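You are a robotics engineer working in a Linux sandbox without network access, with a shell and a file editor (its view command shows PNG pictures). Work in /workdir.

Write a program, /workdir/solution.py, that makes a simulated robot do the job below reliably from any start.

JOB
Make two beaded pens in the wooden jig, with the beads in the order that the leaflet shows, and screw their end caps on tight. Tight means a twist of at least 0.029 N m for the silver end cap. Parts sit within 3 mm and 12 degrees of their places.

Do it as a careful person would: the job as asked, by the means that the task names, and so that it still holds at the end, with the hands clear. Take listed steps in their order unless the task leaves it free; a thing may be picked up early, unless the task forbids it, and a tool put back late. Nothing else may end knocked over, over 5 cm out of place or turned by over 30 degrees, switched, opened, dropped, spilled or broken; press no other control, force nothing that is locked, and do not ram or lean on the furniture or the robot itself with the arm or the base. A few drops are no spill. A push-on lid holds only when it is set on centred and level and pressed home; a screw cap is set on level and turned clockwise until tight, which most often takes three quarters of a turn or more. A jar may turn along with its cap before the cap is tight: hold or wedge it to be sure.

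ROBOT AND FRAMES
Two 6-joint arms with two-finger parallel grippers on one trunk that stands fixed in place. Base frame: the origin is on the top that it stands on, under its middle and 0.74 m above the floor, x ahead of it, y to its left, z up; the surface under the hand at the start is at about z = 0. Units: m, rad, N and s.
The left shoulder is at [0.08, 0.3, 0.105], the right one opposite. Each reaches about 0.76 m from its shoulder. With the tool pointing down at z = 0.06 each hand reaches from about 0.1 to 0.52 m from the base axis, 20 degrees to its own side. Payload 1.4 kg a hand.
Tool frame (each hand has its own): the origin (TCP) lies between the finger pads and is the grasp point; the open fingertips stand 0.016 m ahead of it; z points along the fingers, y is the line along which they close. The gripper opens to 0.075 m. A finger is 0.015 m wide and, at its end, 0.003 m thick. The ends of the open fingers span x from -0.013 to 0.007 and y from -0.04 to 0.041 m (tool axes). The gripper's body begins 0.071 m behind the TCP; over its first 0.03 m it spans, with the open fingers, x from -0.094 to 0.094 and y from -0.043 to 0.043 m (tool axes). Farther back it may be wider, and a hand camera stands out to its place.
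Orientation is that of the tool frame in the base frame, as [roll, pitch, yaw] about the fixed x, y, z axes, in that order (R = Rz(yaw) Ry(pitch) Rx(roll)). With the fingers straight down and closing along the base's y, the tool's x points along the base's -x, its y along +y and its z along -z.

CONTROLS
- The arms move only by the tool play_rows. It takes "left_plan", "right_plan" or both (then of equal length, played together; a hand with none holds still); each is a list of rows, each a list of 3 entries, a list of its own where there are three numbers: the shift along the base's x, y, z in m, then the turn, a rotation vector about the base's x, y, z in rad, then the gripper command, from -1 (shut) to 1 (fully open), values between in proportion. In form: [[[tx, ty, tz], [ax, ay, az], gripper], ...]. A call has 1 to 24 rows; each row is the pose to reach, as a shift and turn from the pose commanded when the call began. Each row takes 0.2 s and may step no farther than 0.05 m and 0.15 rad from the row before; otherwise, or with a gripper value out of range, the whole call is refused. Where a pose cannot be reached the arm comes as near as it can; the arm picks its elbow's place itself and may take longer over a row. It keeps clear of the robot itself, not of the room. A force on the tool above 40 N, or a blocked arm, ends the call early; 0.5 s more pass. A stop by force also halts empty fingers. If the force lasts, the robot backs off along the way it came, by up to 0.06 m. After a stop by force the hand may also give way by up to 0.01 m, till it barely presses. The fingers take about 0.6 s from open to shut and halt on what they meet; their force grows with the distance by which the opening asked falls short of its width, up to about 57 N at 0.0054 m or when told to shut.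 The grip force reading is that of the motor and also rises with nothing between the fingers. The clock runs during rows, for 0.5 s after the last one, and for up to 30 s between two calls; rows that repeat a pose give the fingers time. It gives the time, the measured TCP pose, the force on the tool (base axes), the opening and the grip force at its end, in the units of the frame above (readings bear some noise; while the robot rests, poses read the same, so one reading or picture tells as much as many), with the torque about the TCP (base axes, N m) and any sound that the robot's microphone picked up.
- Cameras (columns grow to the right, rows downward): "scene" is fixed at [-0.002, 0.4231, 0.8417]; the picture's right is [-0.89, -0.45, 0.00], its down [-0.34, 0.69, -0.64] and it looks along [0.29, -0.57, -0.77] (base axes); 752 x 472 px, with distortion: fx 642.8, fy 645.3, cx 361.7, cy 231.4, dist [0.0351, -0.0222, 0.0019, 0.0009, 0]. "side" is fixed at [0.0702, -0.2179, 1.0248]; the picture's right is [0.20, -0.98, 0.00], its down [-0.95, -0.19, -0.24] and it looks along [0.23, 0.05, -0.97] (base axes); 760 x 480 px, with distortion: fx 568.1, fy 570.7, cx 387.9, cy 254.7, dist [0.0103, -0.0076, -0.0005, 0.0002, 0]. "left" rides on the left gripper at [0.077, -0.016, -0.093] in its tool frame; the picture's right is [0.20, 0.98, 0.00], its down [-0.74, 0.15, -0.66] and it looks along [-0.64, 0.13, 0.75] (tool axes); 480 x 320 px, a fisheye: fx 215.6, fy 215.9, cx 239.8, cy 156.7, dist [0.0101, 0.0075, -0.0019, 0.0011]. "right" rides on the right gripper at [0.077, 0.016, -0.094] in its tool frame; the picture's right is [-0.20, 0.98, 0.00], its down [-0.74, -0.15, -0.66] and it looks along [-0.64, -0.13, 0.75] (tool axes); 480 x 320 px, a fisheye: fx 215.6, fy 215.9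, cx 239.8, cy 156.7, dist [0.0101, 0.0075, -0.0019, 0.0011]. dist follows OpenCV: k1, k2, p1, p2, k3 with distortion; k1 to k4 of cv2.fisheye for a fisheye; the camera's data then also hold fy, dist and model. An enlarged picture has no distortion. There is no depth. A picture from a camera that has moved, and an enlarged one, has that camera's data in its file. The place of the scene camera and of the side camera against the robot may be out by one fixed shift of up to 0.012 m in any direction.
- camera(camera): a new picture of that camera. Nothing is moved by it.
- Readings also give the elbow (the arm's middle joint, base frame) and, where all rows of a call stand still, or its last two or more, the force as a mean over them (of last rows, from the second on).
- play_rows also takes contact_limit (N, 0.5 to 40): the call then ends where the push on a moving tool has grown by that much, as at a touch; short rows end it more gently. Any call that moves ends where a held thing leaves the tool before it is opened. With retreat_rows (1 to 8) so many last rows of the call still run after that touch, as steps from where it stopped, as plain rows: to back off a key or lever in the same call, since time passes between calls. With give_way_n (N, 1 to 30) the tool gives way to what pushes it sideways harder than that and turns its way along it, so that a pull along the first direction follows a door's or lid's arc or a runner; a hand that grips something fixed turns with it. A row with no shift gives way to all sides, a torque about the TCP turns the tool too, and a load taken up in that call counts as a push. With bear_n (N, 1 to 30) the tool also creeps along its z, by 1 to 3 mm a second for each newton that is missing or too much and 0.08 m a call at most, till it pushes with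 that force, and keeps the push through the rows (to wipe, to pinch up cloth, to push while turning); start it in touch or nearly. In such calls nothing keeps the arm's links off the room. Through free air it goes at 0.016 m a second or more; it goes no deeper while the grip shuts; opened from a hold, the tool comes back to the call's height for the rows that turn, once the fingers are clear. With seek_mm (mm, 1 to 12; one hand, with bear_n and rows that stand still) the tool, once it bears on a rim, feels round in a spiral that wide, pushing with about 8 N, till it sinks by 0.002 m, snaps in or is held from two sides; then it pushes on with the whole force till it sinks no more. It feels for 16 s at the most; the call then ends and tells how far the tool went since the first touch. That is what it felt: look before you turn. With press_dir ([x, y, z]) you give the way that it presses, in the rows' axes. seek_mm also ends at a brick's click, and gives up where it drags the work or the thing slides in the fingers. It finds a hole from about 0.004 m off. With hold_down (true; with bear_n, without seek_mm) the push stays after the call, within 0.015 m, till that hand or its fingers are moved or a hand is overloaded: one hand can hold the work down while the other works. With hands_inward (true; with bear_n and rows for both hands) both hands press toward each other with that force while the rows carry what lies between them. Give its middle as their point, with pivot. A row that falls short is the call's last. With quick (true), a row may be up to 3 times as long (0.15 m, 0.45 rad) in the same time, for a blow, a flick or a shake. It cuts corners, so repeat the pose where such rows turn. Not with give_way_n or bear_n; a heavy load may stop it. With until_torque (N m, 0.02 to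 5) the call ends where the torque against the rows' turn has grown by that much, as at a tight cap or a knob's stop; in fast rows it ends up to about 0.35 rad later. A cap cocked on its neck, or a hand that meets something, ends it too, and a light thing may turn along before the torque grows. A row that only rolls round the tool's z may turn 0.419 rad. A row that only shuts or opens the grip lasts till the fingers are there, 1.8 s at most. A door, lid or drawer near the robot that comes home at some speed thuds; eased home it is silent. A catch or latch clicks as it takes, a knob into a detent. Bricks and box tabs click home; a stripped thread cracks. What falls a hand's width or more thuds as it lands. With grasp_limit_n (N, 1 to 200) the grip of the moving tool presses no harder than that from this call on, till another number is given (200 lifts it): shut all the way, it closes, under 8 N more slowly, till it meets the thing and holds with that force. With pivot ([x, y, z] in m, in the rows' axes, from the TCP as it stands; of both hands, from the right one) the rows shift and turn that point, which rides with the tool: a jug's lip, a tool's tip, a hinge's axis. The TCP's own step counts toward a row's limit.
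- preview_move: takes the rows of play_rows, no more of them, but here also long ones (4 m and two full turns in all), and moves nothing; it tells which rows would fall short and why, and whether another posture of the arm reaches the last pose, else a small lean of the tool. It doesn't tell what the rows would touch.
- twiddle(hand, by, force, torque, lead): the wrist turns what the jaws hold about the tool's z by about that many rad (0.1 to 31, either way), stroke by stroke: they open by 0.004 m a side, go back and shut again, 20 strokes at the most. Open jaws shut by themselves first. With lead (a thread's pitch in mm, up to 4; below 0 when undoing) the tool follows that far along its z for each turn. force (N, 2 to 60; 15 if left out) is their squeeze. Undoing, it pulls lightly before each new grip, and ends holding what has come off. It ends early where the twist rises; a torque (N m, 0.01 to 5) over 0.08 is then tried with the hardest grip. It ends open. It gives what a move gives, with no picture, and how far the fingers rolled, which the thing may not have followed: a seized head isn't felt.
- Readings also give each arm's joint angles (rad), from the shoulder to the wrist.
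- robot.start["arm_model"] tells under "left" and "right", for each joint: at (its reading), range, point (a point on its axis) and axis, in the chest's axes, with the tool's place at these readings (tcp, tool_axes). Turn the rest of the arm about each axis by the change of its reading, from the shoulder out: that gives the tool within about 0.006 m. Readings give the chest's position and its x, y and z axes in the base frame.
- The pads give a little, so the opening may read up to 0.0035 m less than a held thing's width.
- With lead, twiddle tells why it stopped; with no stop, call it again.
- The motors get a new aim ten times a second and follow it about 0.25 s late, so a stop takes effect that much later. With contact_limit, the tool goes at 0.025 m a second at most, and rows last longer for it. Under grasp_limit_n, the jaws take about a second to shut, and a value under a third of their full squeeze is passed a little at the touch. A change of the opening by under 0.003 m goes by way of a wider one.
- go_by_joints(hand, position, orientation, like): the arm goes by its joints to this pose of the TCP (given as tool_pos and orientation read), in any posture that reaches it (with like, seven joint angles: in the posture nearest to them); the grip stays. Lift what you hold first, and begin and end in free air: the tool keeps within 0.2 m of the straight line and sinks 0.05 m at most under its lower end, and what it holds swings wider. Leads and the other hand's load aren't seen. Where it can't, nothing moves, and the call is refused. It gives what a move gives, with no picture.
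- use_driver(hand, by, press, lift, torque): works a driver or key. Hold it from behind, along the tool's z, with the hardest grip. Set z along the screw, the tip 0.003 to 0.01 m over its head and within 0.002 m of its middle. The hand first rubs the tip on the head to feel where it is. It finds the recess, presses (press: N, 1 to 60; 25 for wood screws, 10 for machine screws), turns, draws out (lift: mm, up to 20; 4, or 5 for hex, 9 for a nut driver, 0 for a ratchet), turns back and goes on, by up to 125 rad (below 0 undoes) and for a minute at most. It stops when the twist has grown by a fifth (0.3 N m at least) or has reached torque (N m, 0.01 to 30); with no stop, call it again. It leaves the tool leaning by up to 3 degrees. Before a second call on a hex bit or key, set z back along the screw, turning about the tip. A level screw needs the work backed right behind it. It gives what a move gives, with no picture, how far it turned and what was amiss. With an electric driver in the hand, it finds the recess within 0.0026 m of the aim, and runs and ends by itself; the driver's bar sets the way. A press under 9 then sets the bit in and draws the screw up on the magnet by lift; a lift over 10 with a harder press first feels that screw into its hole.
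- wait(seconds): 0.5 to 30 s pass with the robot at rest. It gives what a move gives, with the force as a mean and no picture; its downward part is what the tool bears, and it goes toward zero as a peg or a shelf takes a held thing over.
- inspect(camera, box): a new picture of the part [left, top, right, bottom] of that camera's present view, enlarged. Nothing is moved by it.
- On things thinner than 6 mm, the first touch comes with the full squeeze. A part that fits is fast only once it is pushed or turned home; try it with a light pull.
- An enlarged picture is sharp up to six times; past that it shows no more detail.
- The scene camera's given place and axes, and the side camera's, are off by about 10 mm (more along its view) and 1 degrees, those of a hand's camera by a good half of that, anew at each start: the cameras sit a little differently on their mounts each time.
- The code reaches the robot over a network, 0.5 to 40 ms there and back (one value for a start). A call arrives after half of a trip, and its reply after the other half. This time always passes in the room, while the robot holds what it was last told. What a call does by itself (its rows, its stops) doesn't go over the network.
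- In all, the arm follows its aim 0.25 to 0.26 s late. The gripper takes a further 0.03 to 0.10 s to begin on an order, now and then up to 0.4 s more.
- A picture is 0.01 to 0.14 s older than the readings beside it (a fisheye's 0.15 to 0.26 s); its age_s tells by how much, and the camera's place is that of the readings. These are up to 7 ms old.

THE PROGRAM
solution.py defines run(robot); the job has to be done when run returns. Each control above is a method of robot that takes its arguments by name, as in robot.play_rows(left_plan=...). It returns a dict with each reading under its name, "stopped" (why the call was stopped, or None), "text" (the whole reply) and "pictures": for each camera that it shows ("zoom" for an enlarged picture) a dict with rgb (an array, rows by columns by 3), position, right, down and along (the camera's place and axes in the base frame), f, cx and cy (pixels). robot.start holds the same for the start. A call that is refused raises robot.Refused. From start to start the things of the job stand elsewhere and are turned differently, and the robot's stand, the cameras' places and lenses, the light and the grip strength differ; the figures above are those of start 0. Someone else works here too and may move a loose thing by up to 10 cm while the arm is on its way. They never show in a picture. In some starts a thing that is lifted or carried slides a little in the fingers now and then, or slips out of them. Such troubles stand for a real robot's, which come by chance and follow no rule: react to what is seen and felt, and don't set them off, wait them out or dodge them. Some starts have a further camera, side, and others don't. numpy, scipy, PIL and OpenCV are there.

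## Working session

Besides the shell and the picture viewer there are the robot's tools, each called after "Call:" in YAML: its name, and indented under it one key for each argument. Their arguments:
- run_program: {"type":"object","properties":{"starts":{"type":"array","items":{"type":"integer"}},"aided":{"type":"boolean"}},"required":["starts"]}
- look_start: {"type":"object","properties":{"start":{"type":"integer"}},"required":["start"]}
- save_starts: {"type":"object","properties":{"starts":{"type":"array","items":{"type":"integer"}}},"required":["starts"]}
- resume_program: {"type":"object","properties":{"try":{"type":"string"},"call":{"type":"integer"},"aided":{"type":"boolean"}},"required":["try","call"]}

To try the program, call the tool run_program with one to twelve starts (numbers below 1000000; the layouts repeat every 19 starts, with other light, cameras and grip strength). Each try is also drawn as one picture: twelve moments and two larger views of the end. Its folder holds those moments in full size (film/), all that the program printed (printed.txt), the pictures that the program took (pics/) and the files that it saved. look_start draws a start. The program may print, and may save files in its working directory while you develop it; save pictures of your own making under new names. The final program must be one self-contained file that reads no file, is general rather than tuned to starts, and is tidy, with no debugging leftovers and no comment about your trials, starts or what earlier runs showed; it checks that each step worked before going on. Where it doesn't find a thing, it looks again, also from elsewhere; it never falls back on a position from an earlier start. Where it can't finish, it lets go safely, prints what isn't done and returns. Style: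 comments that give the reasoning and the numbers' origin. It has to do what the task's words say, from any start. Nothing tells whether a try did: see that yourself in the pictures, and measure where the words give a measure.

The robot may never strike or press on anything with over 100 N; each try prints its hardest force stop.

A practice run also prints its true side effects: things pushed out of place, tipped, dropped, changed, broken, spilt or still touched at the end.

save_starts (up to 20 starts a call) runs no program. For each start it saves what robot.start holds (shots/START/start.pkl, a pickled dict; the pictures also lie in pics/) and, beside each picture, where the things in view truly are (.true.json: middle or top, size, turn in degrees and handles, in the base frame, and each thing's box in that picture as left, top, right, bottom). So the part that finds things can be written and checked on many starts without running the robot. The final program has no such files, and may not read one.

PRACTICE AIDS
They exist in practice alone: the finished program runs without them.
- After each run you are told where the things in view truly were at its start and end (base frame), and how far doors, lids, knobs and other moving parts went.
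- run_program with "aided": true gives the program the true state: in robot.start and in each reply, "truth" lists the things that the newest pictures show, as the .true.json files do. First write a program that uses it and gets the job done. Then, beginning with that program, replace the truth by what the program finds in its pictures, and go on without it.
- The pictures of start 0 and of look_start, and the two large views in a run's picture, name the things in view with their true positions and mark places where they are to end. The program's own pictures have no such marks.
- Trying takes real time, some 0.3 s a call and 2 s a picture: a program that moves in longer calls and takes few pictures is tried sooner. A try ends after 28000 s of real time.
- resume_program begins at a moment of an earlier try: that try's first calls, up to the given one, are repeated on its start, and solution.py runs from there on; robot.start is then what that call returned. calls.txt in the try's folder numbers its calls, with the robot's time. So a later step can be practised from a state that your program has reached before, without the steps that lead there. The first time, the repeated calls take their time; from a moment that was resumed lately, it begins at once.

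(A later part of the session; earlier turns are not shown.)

Call:
run_program:
  starts: [2,7,10,13,14,18]

```text
start 2: the program ran to its end; ended at 28 s after 75 calls; force stops 0; side effects: none; picture: runs/024_start2/film.png
truly, at the start (base frame, m): pen blank middle [0.483, 0.256, 0.082], turned -70.0 degrees; purple round bead middle [0.616, 0.264, 0.008], turned -115.0 degrees; black daisy bead middle [0.491, 0.081, 0.009], turned 81.0 degrees; yellow drum bead middle [0.326, 0.191, 0.017], turned -151.0 degrees; pink round bead middle [0.443, 0.109, 0.007], turned -141.0 degrees; pen blank middle [0.506, 0.188, 0.082], turned -70.0 degrees; purple round bead middle [0.183, -0.159, 0.008], turned -56.0 degrees; black daisy bead middle [0.303, 0.084, 0.009], turned 143.0 degrees; yellow drum bead middle [0.386, -0.292, 0.007], turned 84.0 degrees; pink round bead middle [0.211, -0.235, 0.007], turned -69.0 degrees; silver end cap middle [0.479, -0.071, 0.007], turned 84.0 degrees; silver end cap middle [0.448, -0.108, 0.007], turned -5.0 degrees; bearing cover middle [0.415, 0.4, 0.005], turned -87.0 degrees; pen blank rack middle [0.494, 0.222, 0.02], turned -70.0 degrees; bead board middle [0.315, 0.21, 0.008], turned -73.0 degrees; bead board middle [0.412, -0.183, 0.008], turned -96.0 degrees
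truly, at the end (base frame, m): pen blank middle [0.483, 0.256, 0.082], turned -70.0 degrees; purple round bead middle [0.616, 0.264, 0.008], turned -115.0 degrees; black daisy bead middle [0.491, 0.081, 0.009], turned 81.0 degrees; yellow drum bead middle [0.326, 0.191, 0.017], turned -151.0 degrees; pink round bead middle [0.443, 0.109, 0.007], turned -141.0 degrees; pen blank middle [0.506, 0.188, 0.082], turned -70.0 degrees; purple round bead middle [0.183, -0.159, 0.008], turned -56.0 degrees; black daisy bead middle [0.303, 0.084, 0.009], turned 143.0 degrees; yellow drum bead middle [0.386, -0.292, 0.007], turned 84.0 degrees; pink round bead middle [0.211, -0.235, 0.007], turned -69.0 degrees; silver end cap middle [0.479, -0.071, 0.007], turned 84.0 degrees; silver end cap middle [0.448, -0.108, 0.007], turned -5.0 degrees; bead board middle [0.315, 0.21, 0.008], turned -73.0 degrees; bead board middle [0.412, -0.183, 0.008], turned -96.0 degrees; crank handle middle [0.287, 0.421, 0.009], turned -90.0 degrees; pen blank rack middle [0.494, 0.222, 0.02], turned -70.0 degrees

start 7: the program ran to its end; ended at 31 s after 77 calls; force stops 0; side effects: none; picture: runs/024_start7/film.png
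truly, at the start (base frame, m): pen blank middle [0.513, 0.19, 0.082], turned -97.0 degrees; purple round bead middle [0.684, 0.076, 0.008], turned 151.0 degrees; black daisy bead middle [0.456, -0.062, 0.009], turned -132.0 degrees; yellow drum bead middle [0.306, 0.272, 0.007], turned -145.0 degrees; pink round bead middle [0.44, 0.173, 0.007], turned -115.0 degrees; pen blank middle [0.501, 0.119, 0.082], turned -97.0 degrees; purple round bead middle [0.264, -0.245, 0.008], turned -8.0 degrees; black daisy bead middle [0.412, -0.245, 0.009], turned 28.0 degrees; yellow drum bead middle [0.277, -0.122, 0.017], turned 33.0 degrees; pink round bead middle [0.227, -0.044, 0.008], turned 93.0 degrees; silver end cap middle [0.197, 0.043, 0.007], turned 153.0 degrees; silver end cap middle [0.419, -0.201, 0.007], turned 141.0 degrees; bearing cover middle [0.415, 0.35, 0.005], turned -87.0 degrees; bearing cover middle [0.415, 0.41, 0.005], turned -93.0 degrees; crank handle middle [0.287, 0.371, 0.009], turned -90.0 degrees; bead board middle [0.355, 0.16, 0.008], turned -90.0 degrees
truly, at the end (base frame, m): pen blank middle [0.513, 0.19, 0.082], turned -97.0 degrees; purple round bead middle [0.684, 0.076, 0.008], turned 151.0 degrees; black daisy bead middle [0.456, -0.062, 0.009], turned -132.0 degrees; yellow drum bead middle [0.306, 0.272, 0.007], turned -145.0 degrees; pink round bead middle [0.44, 0.173, 0.007], turned -115.0 degrees; pen blank middle [0.501, 0.119, 0.082], turned -97.0 degrees; purple round bead middle [0.264, -0.245, 0.008], turned -8.0 degrees; black daisy bead middle [0.412, -0.245, 0.009], turned 28.0 degrees; yellow drum bead middle [0.277, -0.122, 0.017], turned 33.0 degrees; pink round bead middle [0.227, -0.044, 0.008], turned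 93.0 degrees; silver end cap middle [0.197, 0.043, 0.007], turned 153.0 degrees; silver end cap middle [0.419, -0.201, 0.007], turned 141.0 degrees; bead board middle [0.355, 0.16, 0.008], turned -90.0 degrees; bead board middle [0.255, -0.129, 0.008], turned -91.0 degrees; crank handle middle [0.287, 0.371, 0.009], turned -90.0 degrees; bearing cover middle [0.415, 0.35, 0.005], turned -87.0 degrees

start 10: the program ran to its end; ended at 31 s after 73 calls; force stops 0; side effects: none; picture: runs/024_start10/film.png
truly, at the start (base frame, m): pen blank middle [0.432, 0.194, 0.082], turned -115.0 degrees; purple round bead middle [0.189, -0.129, 0.008], turned 35.0 degrees; black daisy bead middle [0.119, -0.133, 0.009], turned -157.0 degrees; yellow drum bead middle [0.543, 0.232, 0.007], turned -37.0 degrees; pink round bead middle [0.342, -0.022, 0.007], turned -136.0 degrees; pen blank middle [0.399, 0.13, 0.082], turned -115.0 degrees; purple round bead middle [0.364, -0.122, 0.008], turned -23.0 degrees; black daisy bead middle [0.174, -0.241, 0.01], turned -43.0 degrees; yellow drum bead middle [0.034, -0.134, 0.007], turned 86.0 degrees; pink round bead middle [0.384, -0.202, 0.007], turned -123.0 degrees; silver end cap middle [0.222, 0.006, 0.007], turned -48.0 degrees; silver end cap middle [0.231, -0.139, 0.007], turned 115.0 degrees; catch tray middle [0.43, 0.375, 0.009], turned -90.0 degrees; bearing cover middle [0.315, 0.35, 0.005], turned -87.0 degrees; pen blank rack middle [0.415, 0.163, 0.02], turned -115.0 degrees; leaflet middle [0.518, -0.167, 0.133], turned -90.0 degrees
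truly, at the end (base frame, m): pen blank middle [0.432, 0.194, 0.082], turned -115.0 degrees; purple round bead middle [0.189, -0.129, 0.008], turned 35.0 degrees; black daisy bead middle [0.119, -0.133, 0.009], turned -157.0 degrees; yellow drum bead middle [0.543, 0.232, 0.007], turned -37.0 degrees; pink round bead middle [0.342, -0.022, 0.007], turned -136.0 degrees; pen blank middle [0.399, 0.13, 0.082], turned -115.0 degrees; purple round bead middle [0.364, -0.122, 0.008], turned -23.0 degrees; black daisy bead middle [0.174, -0.241, 0.01], turned -43.0 degrees; yellow drum bead middle [0.034, -0.134, 0.007], turned 86.0 degrees; pink round bead middle [0.384, -0.202, 0.007], turned -123.0 degrees; silver end cap middle [0.222, 0.006, 0.007], turned -48.0 degrees; silver end cap middle [0.231, -0.139, 0.007], turned 115.0 degrees; bead board middle [0.255, -0.24, 0.008], turned -90.0 degrees; bead board middle [0.255, 0.16, 0.008], turned -90.0 degrees; crank handle middle [0.187, 0.371, 0.009], turned -90.0 degrees; bearing cover middle [0.315, 0.35, 0.005], turned -87.0 degrees

start 13: the program ran to its end; ended at 30 s after 74 calls; force stops 0; side effects: none; picture: runs/024_start13/film.png
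truly, at the start (base frame, m): pen blank middle [0.471, 0.302, 0.082], turned -113.0 degrees; purple round bead middle [0.167, 0.367, 0.008], turned 45.0 degrees; black daisy bead middle [0.307, 0.326, 0.019], turned -162.0 degrees; yellow drum bead middle [0.235, 0.18, 0.007], turned 14.0 degrees; pink round bead middle [0.289, 0.2, 0.007], turned -110.0 degrees; pen blank middle [0.441, 0.237, 0.082], turned -113.0 degrees; purple round bead middle [0.357, -0.203, 0.008], turned -74.0 degrees; black daisy bead middle [0.398, -0.14, 0.009], turned -13.0 degrees; yellow drum bead middle [0.1, 0.026, 0.007], turned -82.0 degrees; pink round bead middle [0.367, -0.031, 0.007], turned -88.0 degrees; silver end cap middle [0.359, 0.371, 0.006], turned -87.0 degrees; silver end cap middle [0.396, 0.056, 0.007], turned -153.0 degrees; pen blank rack middle [0.456, 0.27, 0.02], turned -113.0 degrees; bead board middle [0.273, 0.306, 0.008], turned -90.0 degrees; bearing cover middle [0.315, 0.45, 0.005], turned -87.0 degrees; catch tray middle [0.43, 0.475, 0.009], turned -90.0 degrees
truly, at the end (base frame, m): pen blank middle [0.471, 0.302, 0.082], turned -113.0 degrees; purple round bead middle [0.167, 0.367, 0.008], turned 45.0 degrees; black daisy bead middle [0.307, 0.326, 0.019], turned -162.0 degrees; yellow drum bead middle [0.235, 0.18, 0.007], turned 14.0 degrees; pink round bead middle [0.289, 0.2, 0.007], turned -110.0 degrees; pen blank middle [0.441, 0.237, 0.082], turned -113.0 degrees; purple round bead middle [0.357, -0.203, 0.008], turned -74.0 degrees; black daisy bead middle [0.398, -0.14, 0.009], turned -13.0 degrees; yellow drum bead middle [0.1, 0.026, 0.007], turned -82.0 degrees; pink round bead middle [0.367, -0.031, 0.007], turned -88.0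 degrees; silver end cap middle [0.359, 0.371, 0.006], turned -87.0 degrees; silver end cap middle [0.396, 0.056, 0.007], turned -153.0 degrees; bead board middle [0.273, 0.306, 0.008], turned -90.0 degrees; bead board middle [0.255, -0.14, 0.008], turned -90.0 degrees; pen blank rack middle [0.456, 0.27, 0.02], turned -113.0 degrees; crank handle middle [0.187, 0.471, 0.009], turned -90.0 degrees

start 14: the program ran to its end; ended at 31 s after 74 calls; force stops 0; side effects: none; picture: runs/024_start14/film.png
truly, at the start (base frame, m): pen blank middle [0.494, 0.061, 0.082], turned -91.0 degrees; purple round bead middle [0.68, -0.014, 0.008], turned -6.0 degrees; black daisy bead middle [0.203, 0.09, 0.009], turned 160.0 degrees; yellow drum bead middle [0.354, 0.058, 0.017], turned 152.0 degrees; pink round bead middle [0.272, 0.071, 0.007], turned 15.0 degrees; pen blank middle [0.489, -0.01, 0.082], turned -91.0 degrees; purple round bead middle [0.257, -0.397, 0.008], turned 179.0 degrees; black daisy bead middle [0.209, -0.328, 0.009], turned 114.0 degrees; yellow drum bead middle [0.298, -0.135, 0.007], turned 2.0 degrees; pink round bead middle [0.251, -0.073, 0.007], turned -136.0 degrees; silver end cap middle [0.406, 0.149, 0.007], turned 59.0 degrees; silver end cap middle [0.234, -0.243, 0.007], turned 45.0 degrees; bearing cover middle [0.415, 0.31, 0.005], turned -93.0 degrees; bearing cover middle [0.415, 0.25, 0.005], turned -87.0 degrees; bead board middle [0.355, -0.34, 0.008], turned -90.0 degrees; crank handle middle [0.287, 0.271, 0.009], turned -90.0 degrees
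truly, at the end (base frame, m): pen blank middle [0.494, 0.061, 0.082], turned -91.0 degrees; purple round bead middle [0.68, -0.014, 0.008], turned -6.0 degrees; black daisy bead middle [0.203, 0.09, 0.009], turned 160.0 degrees; yellow drum bead middle [0.354, 0.058, 0.017], turned 152.0 degrees; pink round bead middle [0.272, 0.071, 0.007], turned 15.0 degrees; pen blank middle [0.489, -0.01, 0.082], turned -91.0 degrees; purple round bead middle [0.257, -0.397, 0.008], turned 179.0 degrees; black daisy bead middle [0.209, -0.328, 0.009], turned 114.0 degrees; yellow drum bead middle [0.298, -0.135, 0.007], turned 2.0 degrees; pink round bead middle [0.251, -0.073, 0.007], turned -136.0 degrees; silver end cap middle [0.406, 0.149, 0.007], turned 59.0 degrees; silver end cap middle [0.234, -0.243, 0.007], turned 45.0 degrees; crank handle middle [0.287, 0.271, 0.009], turned -90.0 degrees; bead board middle [0.355, -0.34, 0.008], turned -90.0 degrees; bearing cover middle [0.415, 0.25, 0.005], turned -87.0 degrees; bead board middle [0.37, 0.048, 0.008], turned -83.0 degrees

start 18: the program ran to its end; ended at 30 s after 79 calls; force stops 0; side effects: none; picture: runs/024_start18/film.png
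truly, at the start (base frame, m): pen blank middle [0.491, 0.286, 0.082], turned -106.0 degrees; purple round bead middle [0.308, 0.292, 0.018], turned -20.0 degrees; black daisy bead middle [0.348, 0.277, 0.019], turned -61.0 degrees; yellow drum bead middle [0.614, 0.168, 0.007], turned 52.0 degrees; pink round bead middle [0.289, 0.139, 0.007], turned 127.0 degrees; pen blank middle [0.469, 0.217, 0.082], turned -106.0 degrees; purple round bead middle [0.339, -0.249, 0.008], turned 106.0 degrees; black daisy bead middle [0.448, 0.029, 0.009], turned 119.0 degrees; yellow drum bead middle [0.405, -0.254, 0.007], turned 131.0 degrees; pink round bead middle [0.187, -0.076, 0.007], turned 147.0 degrees; silver end cap middle [0.538, 0.132, 0.007], turned 115.0 degrees; silver end cap middle [0.201, 0.098, 0.007], turned -54.0 degrees; bead board middle [0.338, 0.297, 0.008], turned -108.0 degrees; pen blank rack middle [0.48, 0.252, 0.02], turned -106.0 degrees; bearing cover middle [0.415, 0.45, 0.005], turned -87.0 degrees; bead board middle [0.355, -0.14, 0.008], turned -90.0 degrees
truly, at the end (base frame, m): pen blank middle [0.491, 0.286, 0.082], turned -106.0 degrees; purple round bead middle [0.308, 0.292, 0.018], turned -20.0 degrees; black daisy bead middle [0.348, 0.277, 0.019], turned -61.0 degrees; yellow drum bead middle [0.614, 0.168, 0.007], turned 52.0 degrees; pink round bead middle [0.289, 0.139, 0.007], turned 127.0 degrees; pen blank middle [0.469, 0.217, 0.082], turned -106.0 degrees; purple round bead middle [0.339, -0.249, 0.008], turned 106.0 degrees; black daisy bead middle [0.448, 0.029, 0.009], turned 119.0 degrees; yellow drum bead middle [0.405, -0.254, 0.007], turned 131.0 degrees; pink round bead middle [0.187, -0.076, 0.007],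 turned 147.0 degrees; silver end cap middle [0.538, 0.132, 0.007], turned 115.0 degrees; silver end cap middle [0.201, 0.098, 0.007], turned -54.0 degrees; bead board middle [0.338, 0.297, 0.008], turned -108.0 degrees; bead board middle [0.355, -0.14, 0.008], turned -90.0 degrees; pen blank rack middle [0.48, 0.252, 0.02], turned -106.0 degrees; crank handle middle [0.287, 0.471, 0.009], turned -90.0 degrees
```

```bash
cd /workdir; ls runs | tail -6
```

```text
024_start10
024_start13
024_start14
024_start18
024_start2
024_start7
```

```bash
cd /workdir && ls && cat src/a_geom.py src/b_arm.py
```

```text
dev
pics
runs
shots
solution.py
src
start0
tmp
"""Make two beaded pens in the jig: blanks, purple, daisy, yellow and pink beads, end caps.

The arms read several degrees wrong and their joints stick, so the program first calibrates
them against the beads lying on the table, and then fits every part under the eyes of both
hand cameras: one hand carries the part, the other watches from the side.
Lengths are in metres and angles in radians; MM turns millimetres into metres.
"""
import itertools

import cv2
import numpy as np
from scipy import ndimage
from scipy.optimize import least_squares
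from scipy.spatial import cKDTree
from scipy.spatial.transform import Rotation

MM = 0.001
EX, EY, UP = np.eye(3)


class Trouble(Exception):
    """A step did not work out; the caller tries again or gives the job up."""


# ---------------------------------------------------------------- geometry

def norm(v):
    return np.linalg.norm(v, axis=-1)


def unit(v):
    return np.asarray(v, float) / (norm(v)[..., None] + 1e-12)


def turn(vector):
    return Rotation.from_rotvec(vector).as_matrix()


def turn_of(matrix):
    return Rotation.from_matrix(matrix).as_rotvec()


def heading(yaw):
    return np.array([np.cos(yaw), np.sin(yaw), 0.0])


def bearing(v):
    return np.arctan2(v[..., 1], v[..., 0])


def wrap(angle):
    return (angle + np.pi) % (2 * np.pi) - np.pi


def level(v):
    return np.asarray(v) * [1.0, 1.0, 0.0]


def attitude(yaw, tilt, roll=0.0):
    """Tool axes with the fingers leaning by tilt from straight down toward the heading yaw."""
    return turn(UP * yaw) @ turn(-EY * tilt) @ np.diag([-1.0, 1.0, -1.0]) @ turn(UP * roll)


def frame_about(axis, toward=EX):
    """Axes whose z is the given one and whose x lies as near to `toward` as it can."""
    z = unit(axis)
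    y = np.cross(z, toward)
    y = unit(y if norm(y) > 0.1 else np.cross(z, np.roll(toward, 1)))
    return np.column_stack([np.cross(y, z), y, z])


class Chain:
    """Kinematics of one arm, for one posture or a stack of them."""

    JOINTS = [0, 1, 3, 4, 5, 6]     # of the seven angles that are read, the third is a dummy

    def __init__(self, start, side):
        model = start["arm_model"][side]
        chest, axes = np.array(start["chest position"]), np.array(start["chest axes"])
        self.rest = np.array(model["at"])[self.JOINTS]
        self.low, self.high = np.array(model["range"])[self.JOINTS].T
        self.points = np.array(model["point"])[self.JOINTS] @ axes + chest
        self.axes = unit(np.array(model["axis"])[self.JOINTS] @ axes)
        self.tcp = np.array(model["tcp"]) @ axes + chest
        self.tool = turn(turn_of((np.array(model["tool_axes"]) @ axes).T))
        self.skew = np.array([np.cross(np.eye(3), a) for a in self.axes])
        self.base = level(self.points[0])

    def forward(self, q):
        """TCP, tool axes, and each joint's place and axis."""
        angle = (np.asarray(q) - self.rest)[..., None, None]
        step = np.eye(3) + np.sin(angle) * self.skew + (1 - np.cos(angle)) * (self.skew @ self.skew)
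        R, at = step[..., 0, :, :], np.broadcast_to(self.points[0], np.shape(q)[:-1] + (3,))
        places, axes = [at], [R @ self.axes[0]]
        for j in range(1, 6):
            at = at + R @ (self.points[j] - self.points[j - 1])
            R = R @ step[..., j, :, :]
            places.append(at)
            axes.append(R @ self.axes[j])
        return at + R @ (self.tcp - self.points[5]), R @ self.tool, np.stack(places, -2), np.stack(axes, -2)

    def pose(self, q):
        return self.forward(q)[:2]

    def jacobian(self, q, point=np.zeros(3)):
        """Pose of a point of the tool, and its shift and turn for each joint."""
        p, R, places, axes = self.forward(q)
        p = p + R @ point
        return p, R, np.concatenate([np.cross(axes, p[..., None, :] - places), axes], -1).swapaxes(-1, -2)

    def solve(self, p, R, seed=None, margin=0.05):
        """Postures for a stack of poses, and which of them are reached within the joints' ranges."""
        p, R = np.reshape(p, (-1, 3)), np.reshape(R, (-1, 3, 3))
        q = np.tile(self.rest if seed is None else seed, (len(p), 1))
        if seed is None:
            # The first joint aims at the wrist; the last makes up the rest of the heading.
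            wrist = p + R @ (self.tool.T @ (self.points[5] - self.tcp + 0.055 * UP))
            swing = wrap(bearing(wrist - self.base) - bearing(self.points[5] - self.base))
            roll = wrap(bearing(R[:, :, 1]) - bearing(self.tool[:, 1]) - swing)
            q[:, 0] += swing * np.sign(self.axes[0, 2])
            q[:, 5] += roll * np.sign(self.axes[5, 2])
        weight = np.array([1, 1, 1, 0.2, 0.2, 0.2])
        for _ in range(30):
            q = np.clip(q, self.low + margin, self.high - margin)
            now, axes, J = self.jacobian(q)
            error = np.c_[p - now, turn_of(R @ axes.swapaxes(1, 2))] * weight
            reached = norm(error) < 1e-5
            if reached.all():
                break
            J = J * weight[:, None]
            Jt = J.swapaxes(1, 2)
            step = np.linalg.solve(Jt @ J + 1e-5 * np.eye(6), Jt @ error[..., None])[..., 0]
            q = q + step * np.minimum(1, 0.4 / (np.abs(step).max(1, keepdims=True) + 1e-12))
        return q, reached

    def gravity(self, q):
        """Gravity's torque on each joint (kg m), for rough masses of upper arm, forearm and hand."""
        p, R, places, axes = self.forward(q)
        lumps = ((1.3, (places[..., 1, :] + places[..., 2, :]) / 2, 2),
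                 (1.0, (places[..., 2, :] + places[..., 3, :]) / 2, 3),
                 (1.0, p + R @ [-0.04, 0.0, -0.14], 6))
        return sum(mass * (np.cross(at[..., None, :] - places, -UP) * axes).sum(-1) * (np.arange(6) < borne)
                   for mass, at, borne in lumps)


# ---------------------------------------------------------------- pictures

class View:
    """One picture of a hand camera, placed by the arm's calibration."""

    def __init__(self, arm, picture):
        self.arm, self.q, self.width = arm, arm.q, arm.width
        self.rgb = np.ascontiguousarray(picture["rgb"])
        self.size = np.array(self.rgb.shape[1::-1])
        self.focal = np.array([picture["f"], picture.get("fy", picture["f"])])
        self.centre = np.array([picture["cx"], picture["cy"]])
        self.fisheye = picture["dist"] if picture.get("model") == "fisheye" else None
        self.place()

    def place(self):
        self.tcp, self.tool = self.arm.pose(self.q)
        self.eye, self.axes = self.arm.camera(self.q)

    def bend(self, angle):
        k, t = self.fisheye, angle * angle
        return angle * (1 + t * (k[0] + t * (k[1] + t * (k[2] + t * k[3]))))

    def pixel(self, d):
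        """Where a direction, given in the camera's axes, shows."""
        if self.fisheye is None:
            return d[..., :2] / np.maximum(d[..., 2:], 1e-6) * self.focal + self.centre
        off = norm(d[..., :2])[..., None] + 1e-12
        return d[..., :2] / off * self.bend(np.arctan2(off, d[..., 2:])) * self.focal + self.centre

    def project(self, points):
        return self.pixel((np.asarray(points) - self.eye) @ self.axes)

    def direction(self, pixels):
        """The direction of pixels in the camera's axes."""
        xy = (np.asarray(pixels, float) - self.centre) / self.focal
        if self.fisheye is None:
            return unit(np.concatenate([xy, np.ones_like(xy[..., :1])], -1))
        angle = bent = norm(xy)[..., None] + 1e-12
        for _ in range(6):
            angle = angle * bent / self.bend(angle)
        return np.concatenate([xy / bent * np.sin(angle), np.cos(angle)], -1)

    def ray(self, pixels):
        return self.direction(pixels) @ self.axes.T

    def on_plane(self, pixels, height):
        ray = self.ray(pixels)
        return self.eye + ray * (height - self.eye[2]) / np.minimum(ray[..., 2:], -1e-3)

    def holds(self, pixels, border=1):
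        return ((pixels >= border) & (pixels <= self.size - 1 - border)).all(-1)

    def sample(self, image, pixels):
        pixels = np.asarray(pixels, np.float32)
        flat = pixels if pixels.ndim == 3 else pixels[None]
        out = cv2.remap(image, flat, None, cv2.INTER_LINEAR, borderMode=cv2.BORDER_REPLICATE)
        return out if pixels.ndim == 3 else out[0]


# ---------------------------------------------------------------- the arms

OPEN = 0.075
ROW_SHIFT, ROW_TURN = 0.045, 0.14       # a little under the limits of one row
ROWS_PER_CALL = 20                      # keeps a call's whole turn under half a circle


class Arm:
    """One arm. Postures named q are as the motors read them; `true` corrects them."""

    def __init__(self, rig, side):
        self.rig, self.side = rig, side
        start = rig.robot.start
        self.chain = Chain(start, side)
        self.offset, self.flex = np.zeros(6), np.zeros(6)
        self.note(start)
        self.aim, self.jaws = self.q, 1.0
        p, R = self.chain.pose(self.q)
        picture = start["pictures"][side]
        axes = np.column_stack([picture["right"], picture["down"], picture["along"]])
        self.lens = R.T @ (np.array(picture["position"]) - p)
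        self.lens_axes = turn(turn_of(R.T @ axes))
        self.wide = View(self, picture)

    def note(self, reply):
        """Fuse the joint angles (rounded to 1 mrad) with the pose (0.1 mm and 0.8 mrad of noise)."""
        q = np.array(reply[self.side + "_joint angles"])[Chain.JOINTS]
        p, R, J = self.chain.jacobian(q)
        read = Rotation.from_euler("xyz", reply[self.side + "_orientation"]).as_matrix()
        weight = 1 / np.repeat([0.1 * MM, 0.0008], 3)
        miss = np.r_[reply[self.side + "_tool_pos"] - p, turn_of(read @ R.T)] * weight
        self.q = q + np.linalg.lstsq(np.r_[J * weight[:, None], np.eye(6) / 0.00035],
                                     np.r_[miss, np.zeros(6)], rcond=None)[0]
        self.width = reply[self.side + "_gripper_width"]
        self.force = np.array(reply[self.side + "_contact_force"])

    def true(self, q):
        return q + self.offset + self.flex * self.chain.gravity(q)

    def reading(self, true):
        """What the motors read in a true posture."""
        q = true - self.offset
        return q - self.flex * self.chain.gravity(q - self.flex * self.chain.gravity(q))

    def pose(self, q=None):
        return self.chain.pose(self.true(self.q if q is None else q))

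    def camera(self, q=None):
        p, R = self.pose(q)
        return p + R @ self.lens, R @ self.lens_axes

    def look(self):
        return View(self, self.rig.robot.camera(camera=self.side)["pictures"][self.side])

    def enlarge(self, centre, half):
        """An enlarged picture about a pixel of the wide one."""
        centre = np.clip(np.round(centre), half, self.wide.size - half)
        box = [int(v) for v in np.r_[centre - half, centre + half]]
        return View(self, self.rig.robot.inspect(camera=self.side, box=box)["pictures"]["zoom"])

    def zoom(self, point, radius):
        """An enlarged picture of what lies within radius of the point; 80 px give the full detail."""
        eye, axes = self.camera()
        half = np.clip(self.wide.focal[0] * radius / norm(point - eye), 40, 150)
        return self.enlarge(self.wide.pixel((point - eye) @ axes), int(half))

    def rows_to(self, waypoints):
        """Postures from the present aim through the waypoints, a row apart."""
        rows, last = [], self.aim
        for q in waypoints:
            for count in itertools.count(1):
                steps = np.linspace(last, q, count + 1)
                p, R = self.chain.pose(steps)
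                if norm(np.diff(p, axis=0)).max() < ROW_SHIFT and \
                        norm(turn_of(R[1:] @ R[:-1].swapaxes(1, 2))).max() < ROW_TURN:
                    break
            rows, last = rows + list(steps[1:]), q
        return rows

    def anchor(self):
        """Rows count from the commanded pose, which no reading tells; going by joints sets it."""
        p, R = self.chain.pose(self.q)
        self.aim = self.q
        try:
            self.rig.note(self.rig.robot.go_by_joints(
                hand=self.side, position=p.tolist(), orientation=Rotation.from_matrix(R).as_euler("xyz").tolist()))
        except self.rig.robot.Refused:
            pass


class Rig:
    """Both arms and the calls that move them."""

    def __init__(self, robot):
        self.robot = robot
        self.arms = [Arm(self, side) for side in ("left", "right")]

    def other(self, arm):
        return self.arms[arm is self.arms[0]]

    def note(self, reply):
        for arm in self.arms:
            arm.note(reply)
        return reply

    def play(self, plans, **options):
        """Move each arm through its waypoints. Returns why it was stopped, or None."""
        plans = {arm: arm.rows_to(waypoints) for arm, waypoints in plans.items()}
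        length = max(map(len, plans.values()))
        for first in range(0, length, ROWS_PER_CALL):
            call = {}
            for arm, rows in plans.items():
                rows = np.array(rows + rows[-1:] * (length - len(rows)))[first:first + ROWS_PER_CALL]
                p0, R0 = arm.chain.pose(arm.aim)
                call[arm.side + "_plan"] = [[(p - p0).tolist(), turn_of(R @ R0.T).tolist(), arm.jaws]
                                            for p, R in zip(*arm.chain.pose(rows))]
                arm.aim = rows[-1]
            reply = self.note(self.robot.play_rows(**call, **options))
            if reply["stopped"]:
                for arm in plans:
                    arm.aim = arm.q
                return reply["stopped"]
        return None
```

```bash
cd /workdir && cat dev/rec.py dev/lib.py && cat tmp/t1.py
```

```text
"""dev only: record / replay of robot calls"""
import pickle,glob,os,time,builtins
class Refused(Exception): pass
class Rec:
    def __init__(s,robot,run=None,upto=0):
        s.robot=robot; s.log=[]; s.old=[]; s.upto=upto; s.f=None
        s.Refused=robot.Refused if robot else Refused
        if run:
            s.old=read(run); s.start=s.old.pop(0)
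        else: s.start=robot.start
        if robot: s.f=open('log.pkl','wb'); pickle.dump(s.start,s.f)
    def __getattr__(s,name):
        def call(**kw):
            n=len(s.log)
            if s.old and (n<s.upto or not s.robot):
                if n>=len(s.old): raise EOFError('log ends')
                nm,k0,r=s.old[n]
                if nm!=name: raise EOFError(f'replay diverged at {n}: {nm} vs {name}')
            else:
                try: r=getattr(s.robot,name)(**kw)
                except s.Refused as e: r=str(e)
            s.log.append((name,kw,r))
            if s.f: pickle.dump(s.log[-1],s.f); s.f.flush()
            if isinstance(r,str): raise s.Refused(r)
            return r
        return call
def read(run):
    out=[]; f=open(sorted(glob.glob(f'/workdir/runs/{run}*/log.pkl'))[0] if '_' not in run else f'/workdir/runs/{run}/log.pkl','rb')
    while True:
        try: out.append(pickle.load(f))
        except (EOFError,pickle.UnpicklingError): return out
import sys,glob,pickle,json,time; sys.path.insert(0,'/workdir/dev')
from rec import *
exec(compile(''.join(open(f).read() for f in sorted(glob.glob('/workdir/src/*.py'))),'/workdir/tmp/all.py','exec'))
open('/workdir/tmp/all.py','w').write(''.join(open(f).read() for f in sorted(glob.glob('/workdir/src/*.py'))))
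np.set_printoptions(precision=2,suppress=True,linewidth=190)
def views(run):
    log=read(run); rob=type('R',(),{'start':log[0]}); rig=Rig(rob); V=[]
    for n,k,r in log[1:]:
        if isinstance(r,str): continue
        if n in('camera','inspect'):
            a=rig.arms[k['camera']=='right']; p=r['pictures']['zoom' if n=='inspect' else a.side]; v=View(a,p); v.pic=p; v.n=len(V); V.append(v)
        elif 'left_tool_pos' in r: rig.note(r)
    return rig,V
def truth(s):
    T={}
    for f in glob.glob(f'/workdir/shots/{s%19}/pics/*.true.json'):
        for t in json.load(open(f))['things']: T[(t['name'],tuple(t['centre']))]=t
    return list(T.values())
def show(ims,cols=4,name='m',gamma=1):
    ims=[np.dstack([i]*3) if i.ndim==2 else i for i in ims]; H=max(i.shape[0] for i in ims); W=max(i.shape[1] for i in ims)
    ims=[np.pad(i,((0,H-i.shape[0]),(0,W-i.shape[1]),(0,0))) for i in ims]; ims+=[ims[0]*0]*(-len(ims)%cols if len(ims)>cols else 0)
    M=np.vstack([np.hstack(ims[i:i+cols]) for i in range(0,len(ims),cols)])
    cv2.imwrite(f'/workdir/tmp/{name}.png',(255*(M[...,::-1]/255.)**gamma).astype(np.uint8))
def dots(im,px,col=(0,255,0),r=1):
    for p in np.reshape(px,(-1,2)):
        if np.abs(p).max()<5000: cv2.circle(im,(int(p[0]*16),int(p[1]*16)),r*16,col,-1,cv2.LINE_AA,4)
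    return im
import os
if os.path.exists('/workdir/tmp/m.png'): os.remove('/workdir/tmp/m.png')
SURVEY=np.array([(0,-0.05,1.5,1.47,1.57,0),(0.05,-0.25,1.7,1.48,1.57,1.0),(0.0,-0.45,1.9,1.48,1.57,0.0),(0.25,0,1.47,1.48,1.6,-1.4),(0.3,0.05,1.2,1.45,1.57,0),(0.75,0.15,1.3,1.48,1.85,1.4),(0.85,0.1,1.32,1.45,1.57,0),(0.7,0.1,1.37,1.48,1.5,-1.6),(1.2,-0.45,1.9,1.48,1.57,-0.3),(0.6,-0.3,1.75,1.48,1.57,0)])
import sys,glob,json; sys.path.insert(0,'/workdir/dev')
from rec import Rec
import os
def run(robot):
    s=int(os.getcwd().split('start')[-1])%19; T={}
    for f in glob.glob(f'/workdir/shots/{s}/pics/*.true.json'):
        for t in json.load(open(f))['things']:
            if t['size'][0]<0.03 and t['size'][1]<0.03 and t['size'][2]<0.04: T[tuple(t['centre'])]=t
    rig=Rig(Rec(robot)); L,R=rig.arms
    rig.play({a:[np.r_[a.q[0],SURVEY[0][1:]]] for a in rig.arms})
    for a in rig.arms: a.anchor()
    for g in (1,-0.4):
        for a in rig.arms: a.jaws=g
        rig.play({a:[SURVEY[2]] for a in rig.arms})
        for a in rig.arms:
            p,Rt=a.pose()
            for s in ((-1,1) if g==1 else (0,)): a.zoom(p+Rt@[0,s*a.width/2,0.003],0.02)
    for a in rig.arms: a.jaws=1
    oL=[2,1,0,3,4,5,6,7,8,9]; oR=[9,8,7,6,5,4,3,0,1,2]; n=0
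    for i,j in zip(oL,oR):
        r=rig.play({L:[SURVEY[i]],R:[SURVEY[j]]}); e=[abs(a.q-a.aim).max().round(3) for a in rig.arms]
        if r or max(e)>0.025: print(i,j,r,e)
        for a in rig.arms:
            v=a.look(); n+=1
            P=[np.array(c) for c in T if v.holds(v.project(np.array(c)),25) and v.project(np.array(c))[1]<170]
            for p in (P[n%3::3] if len(P)>3 else P)[:2]: a.zoom(p,0.02)
```

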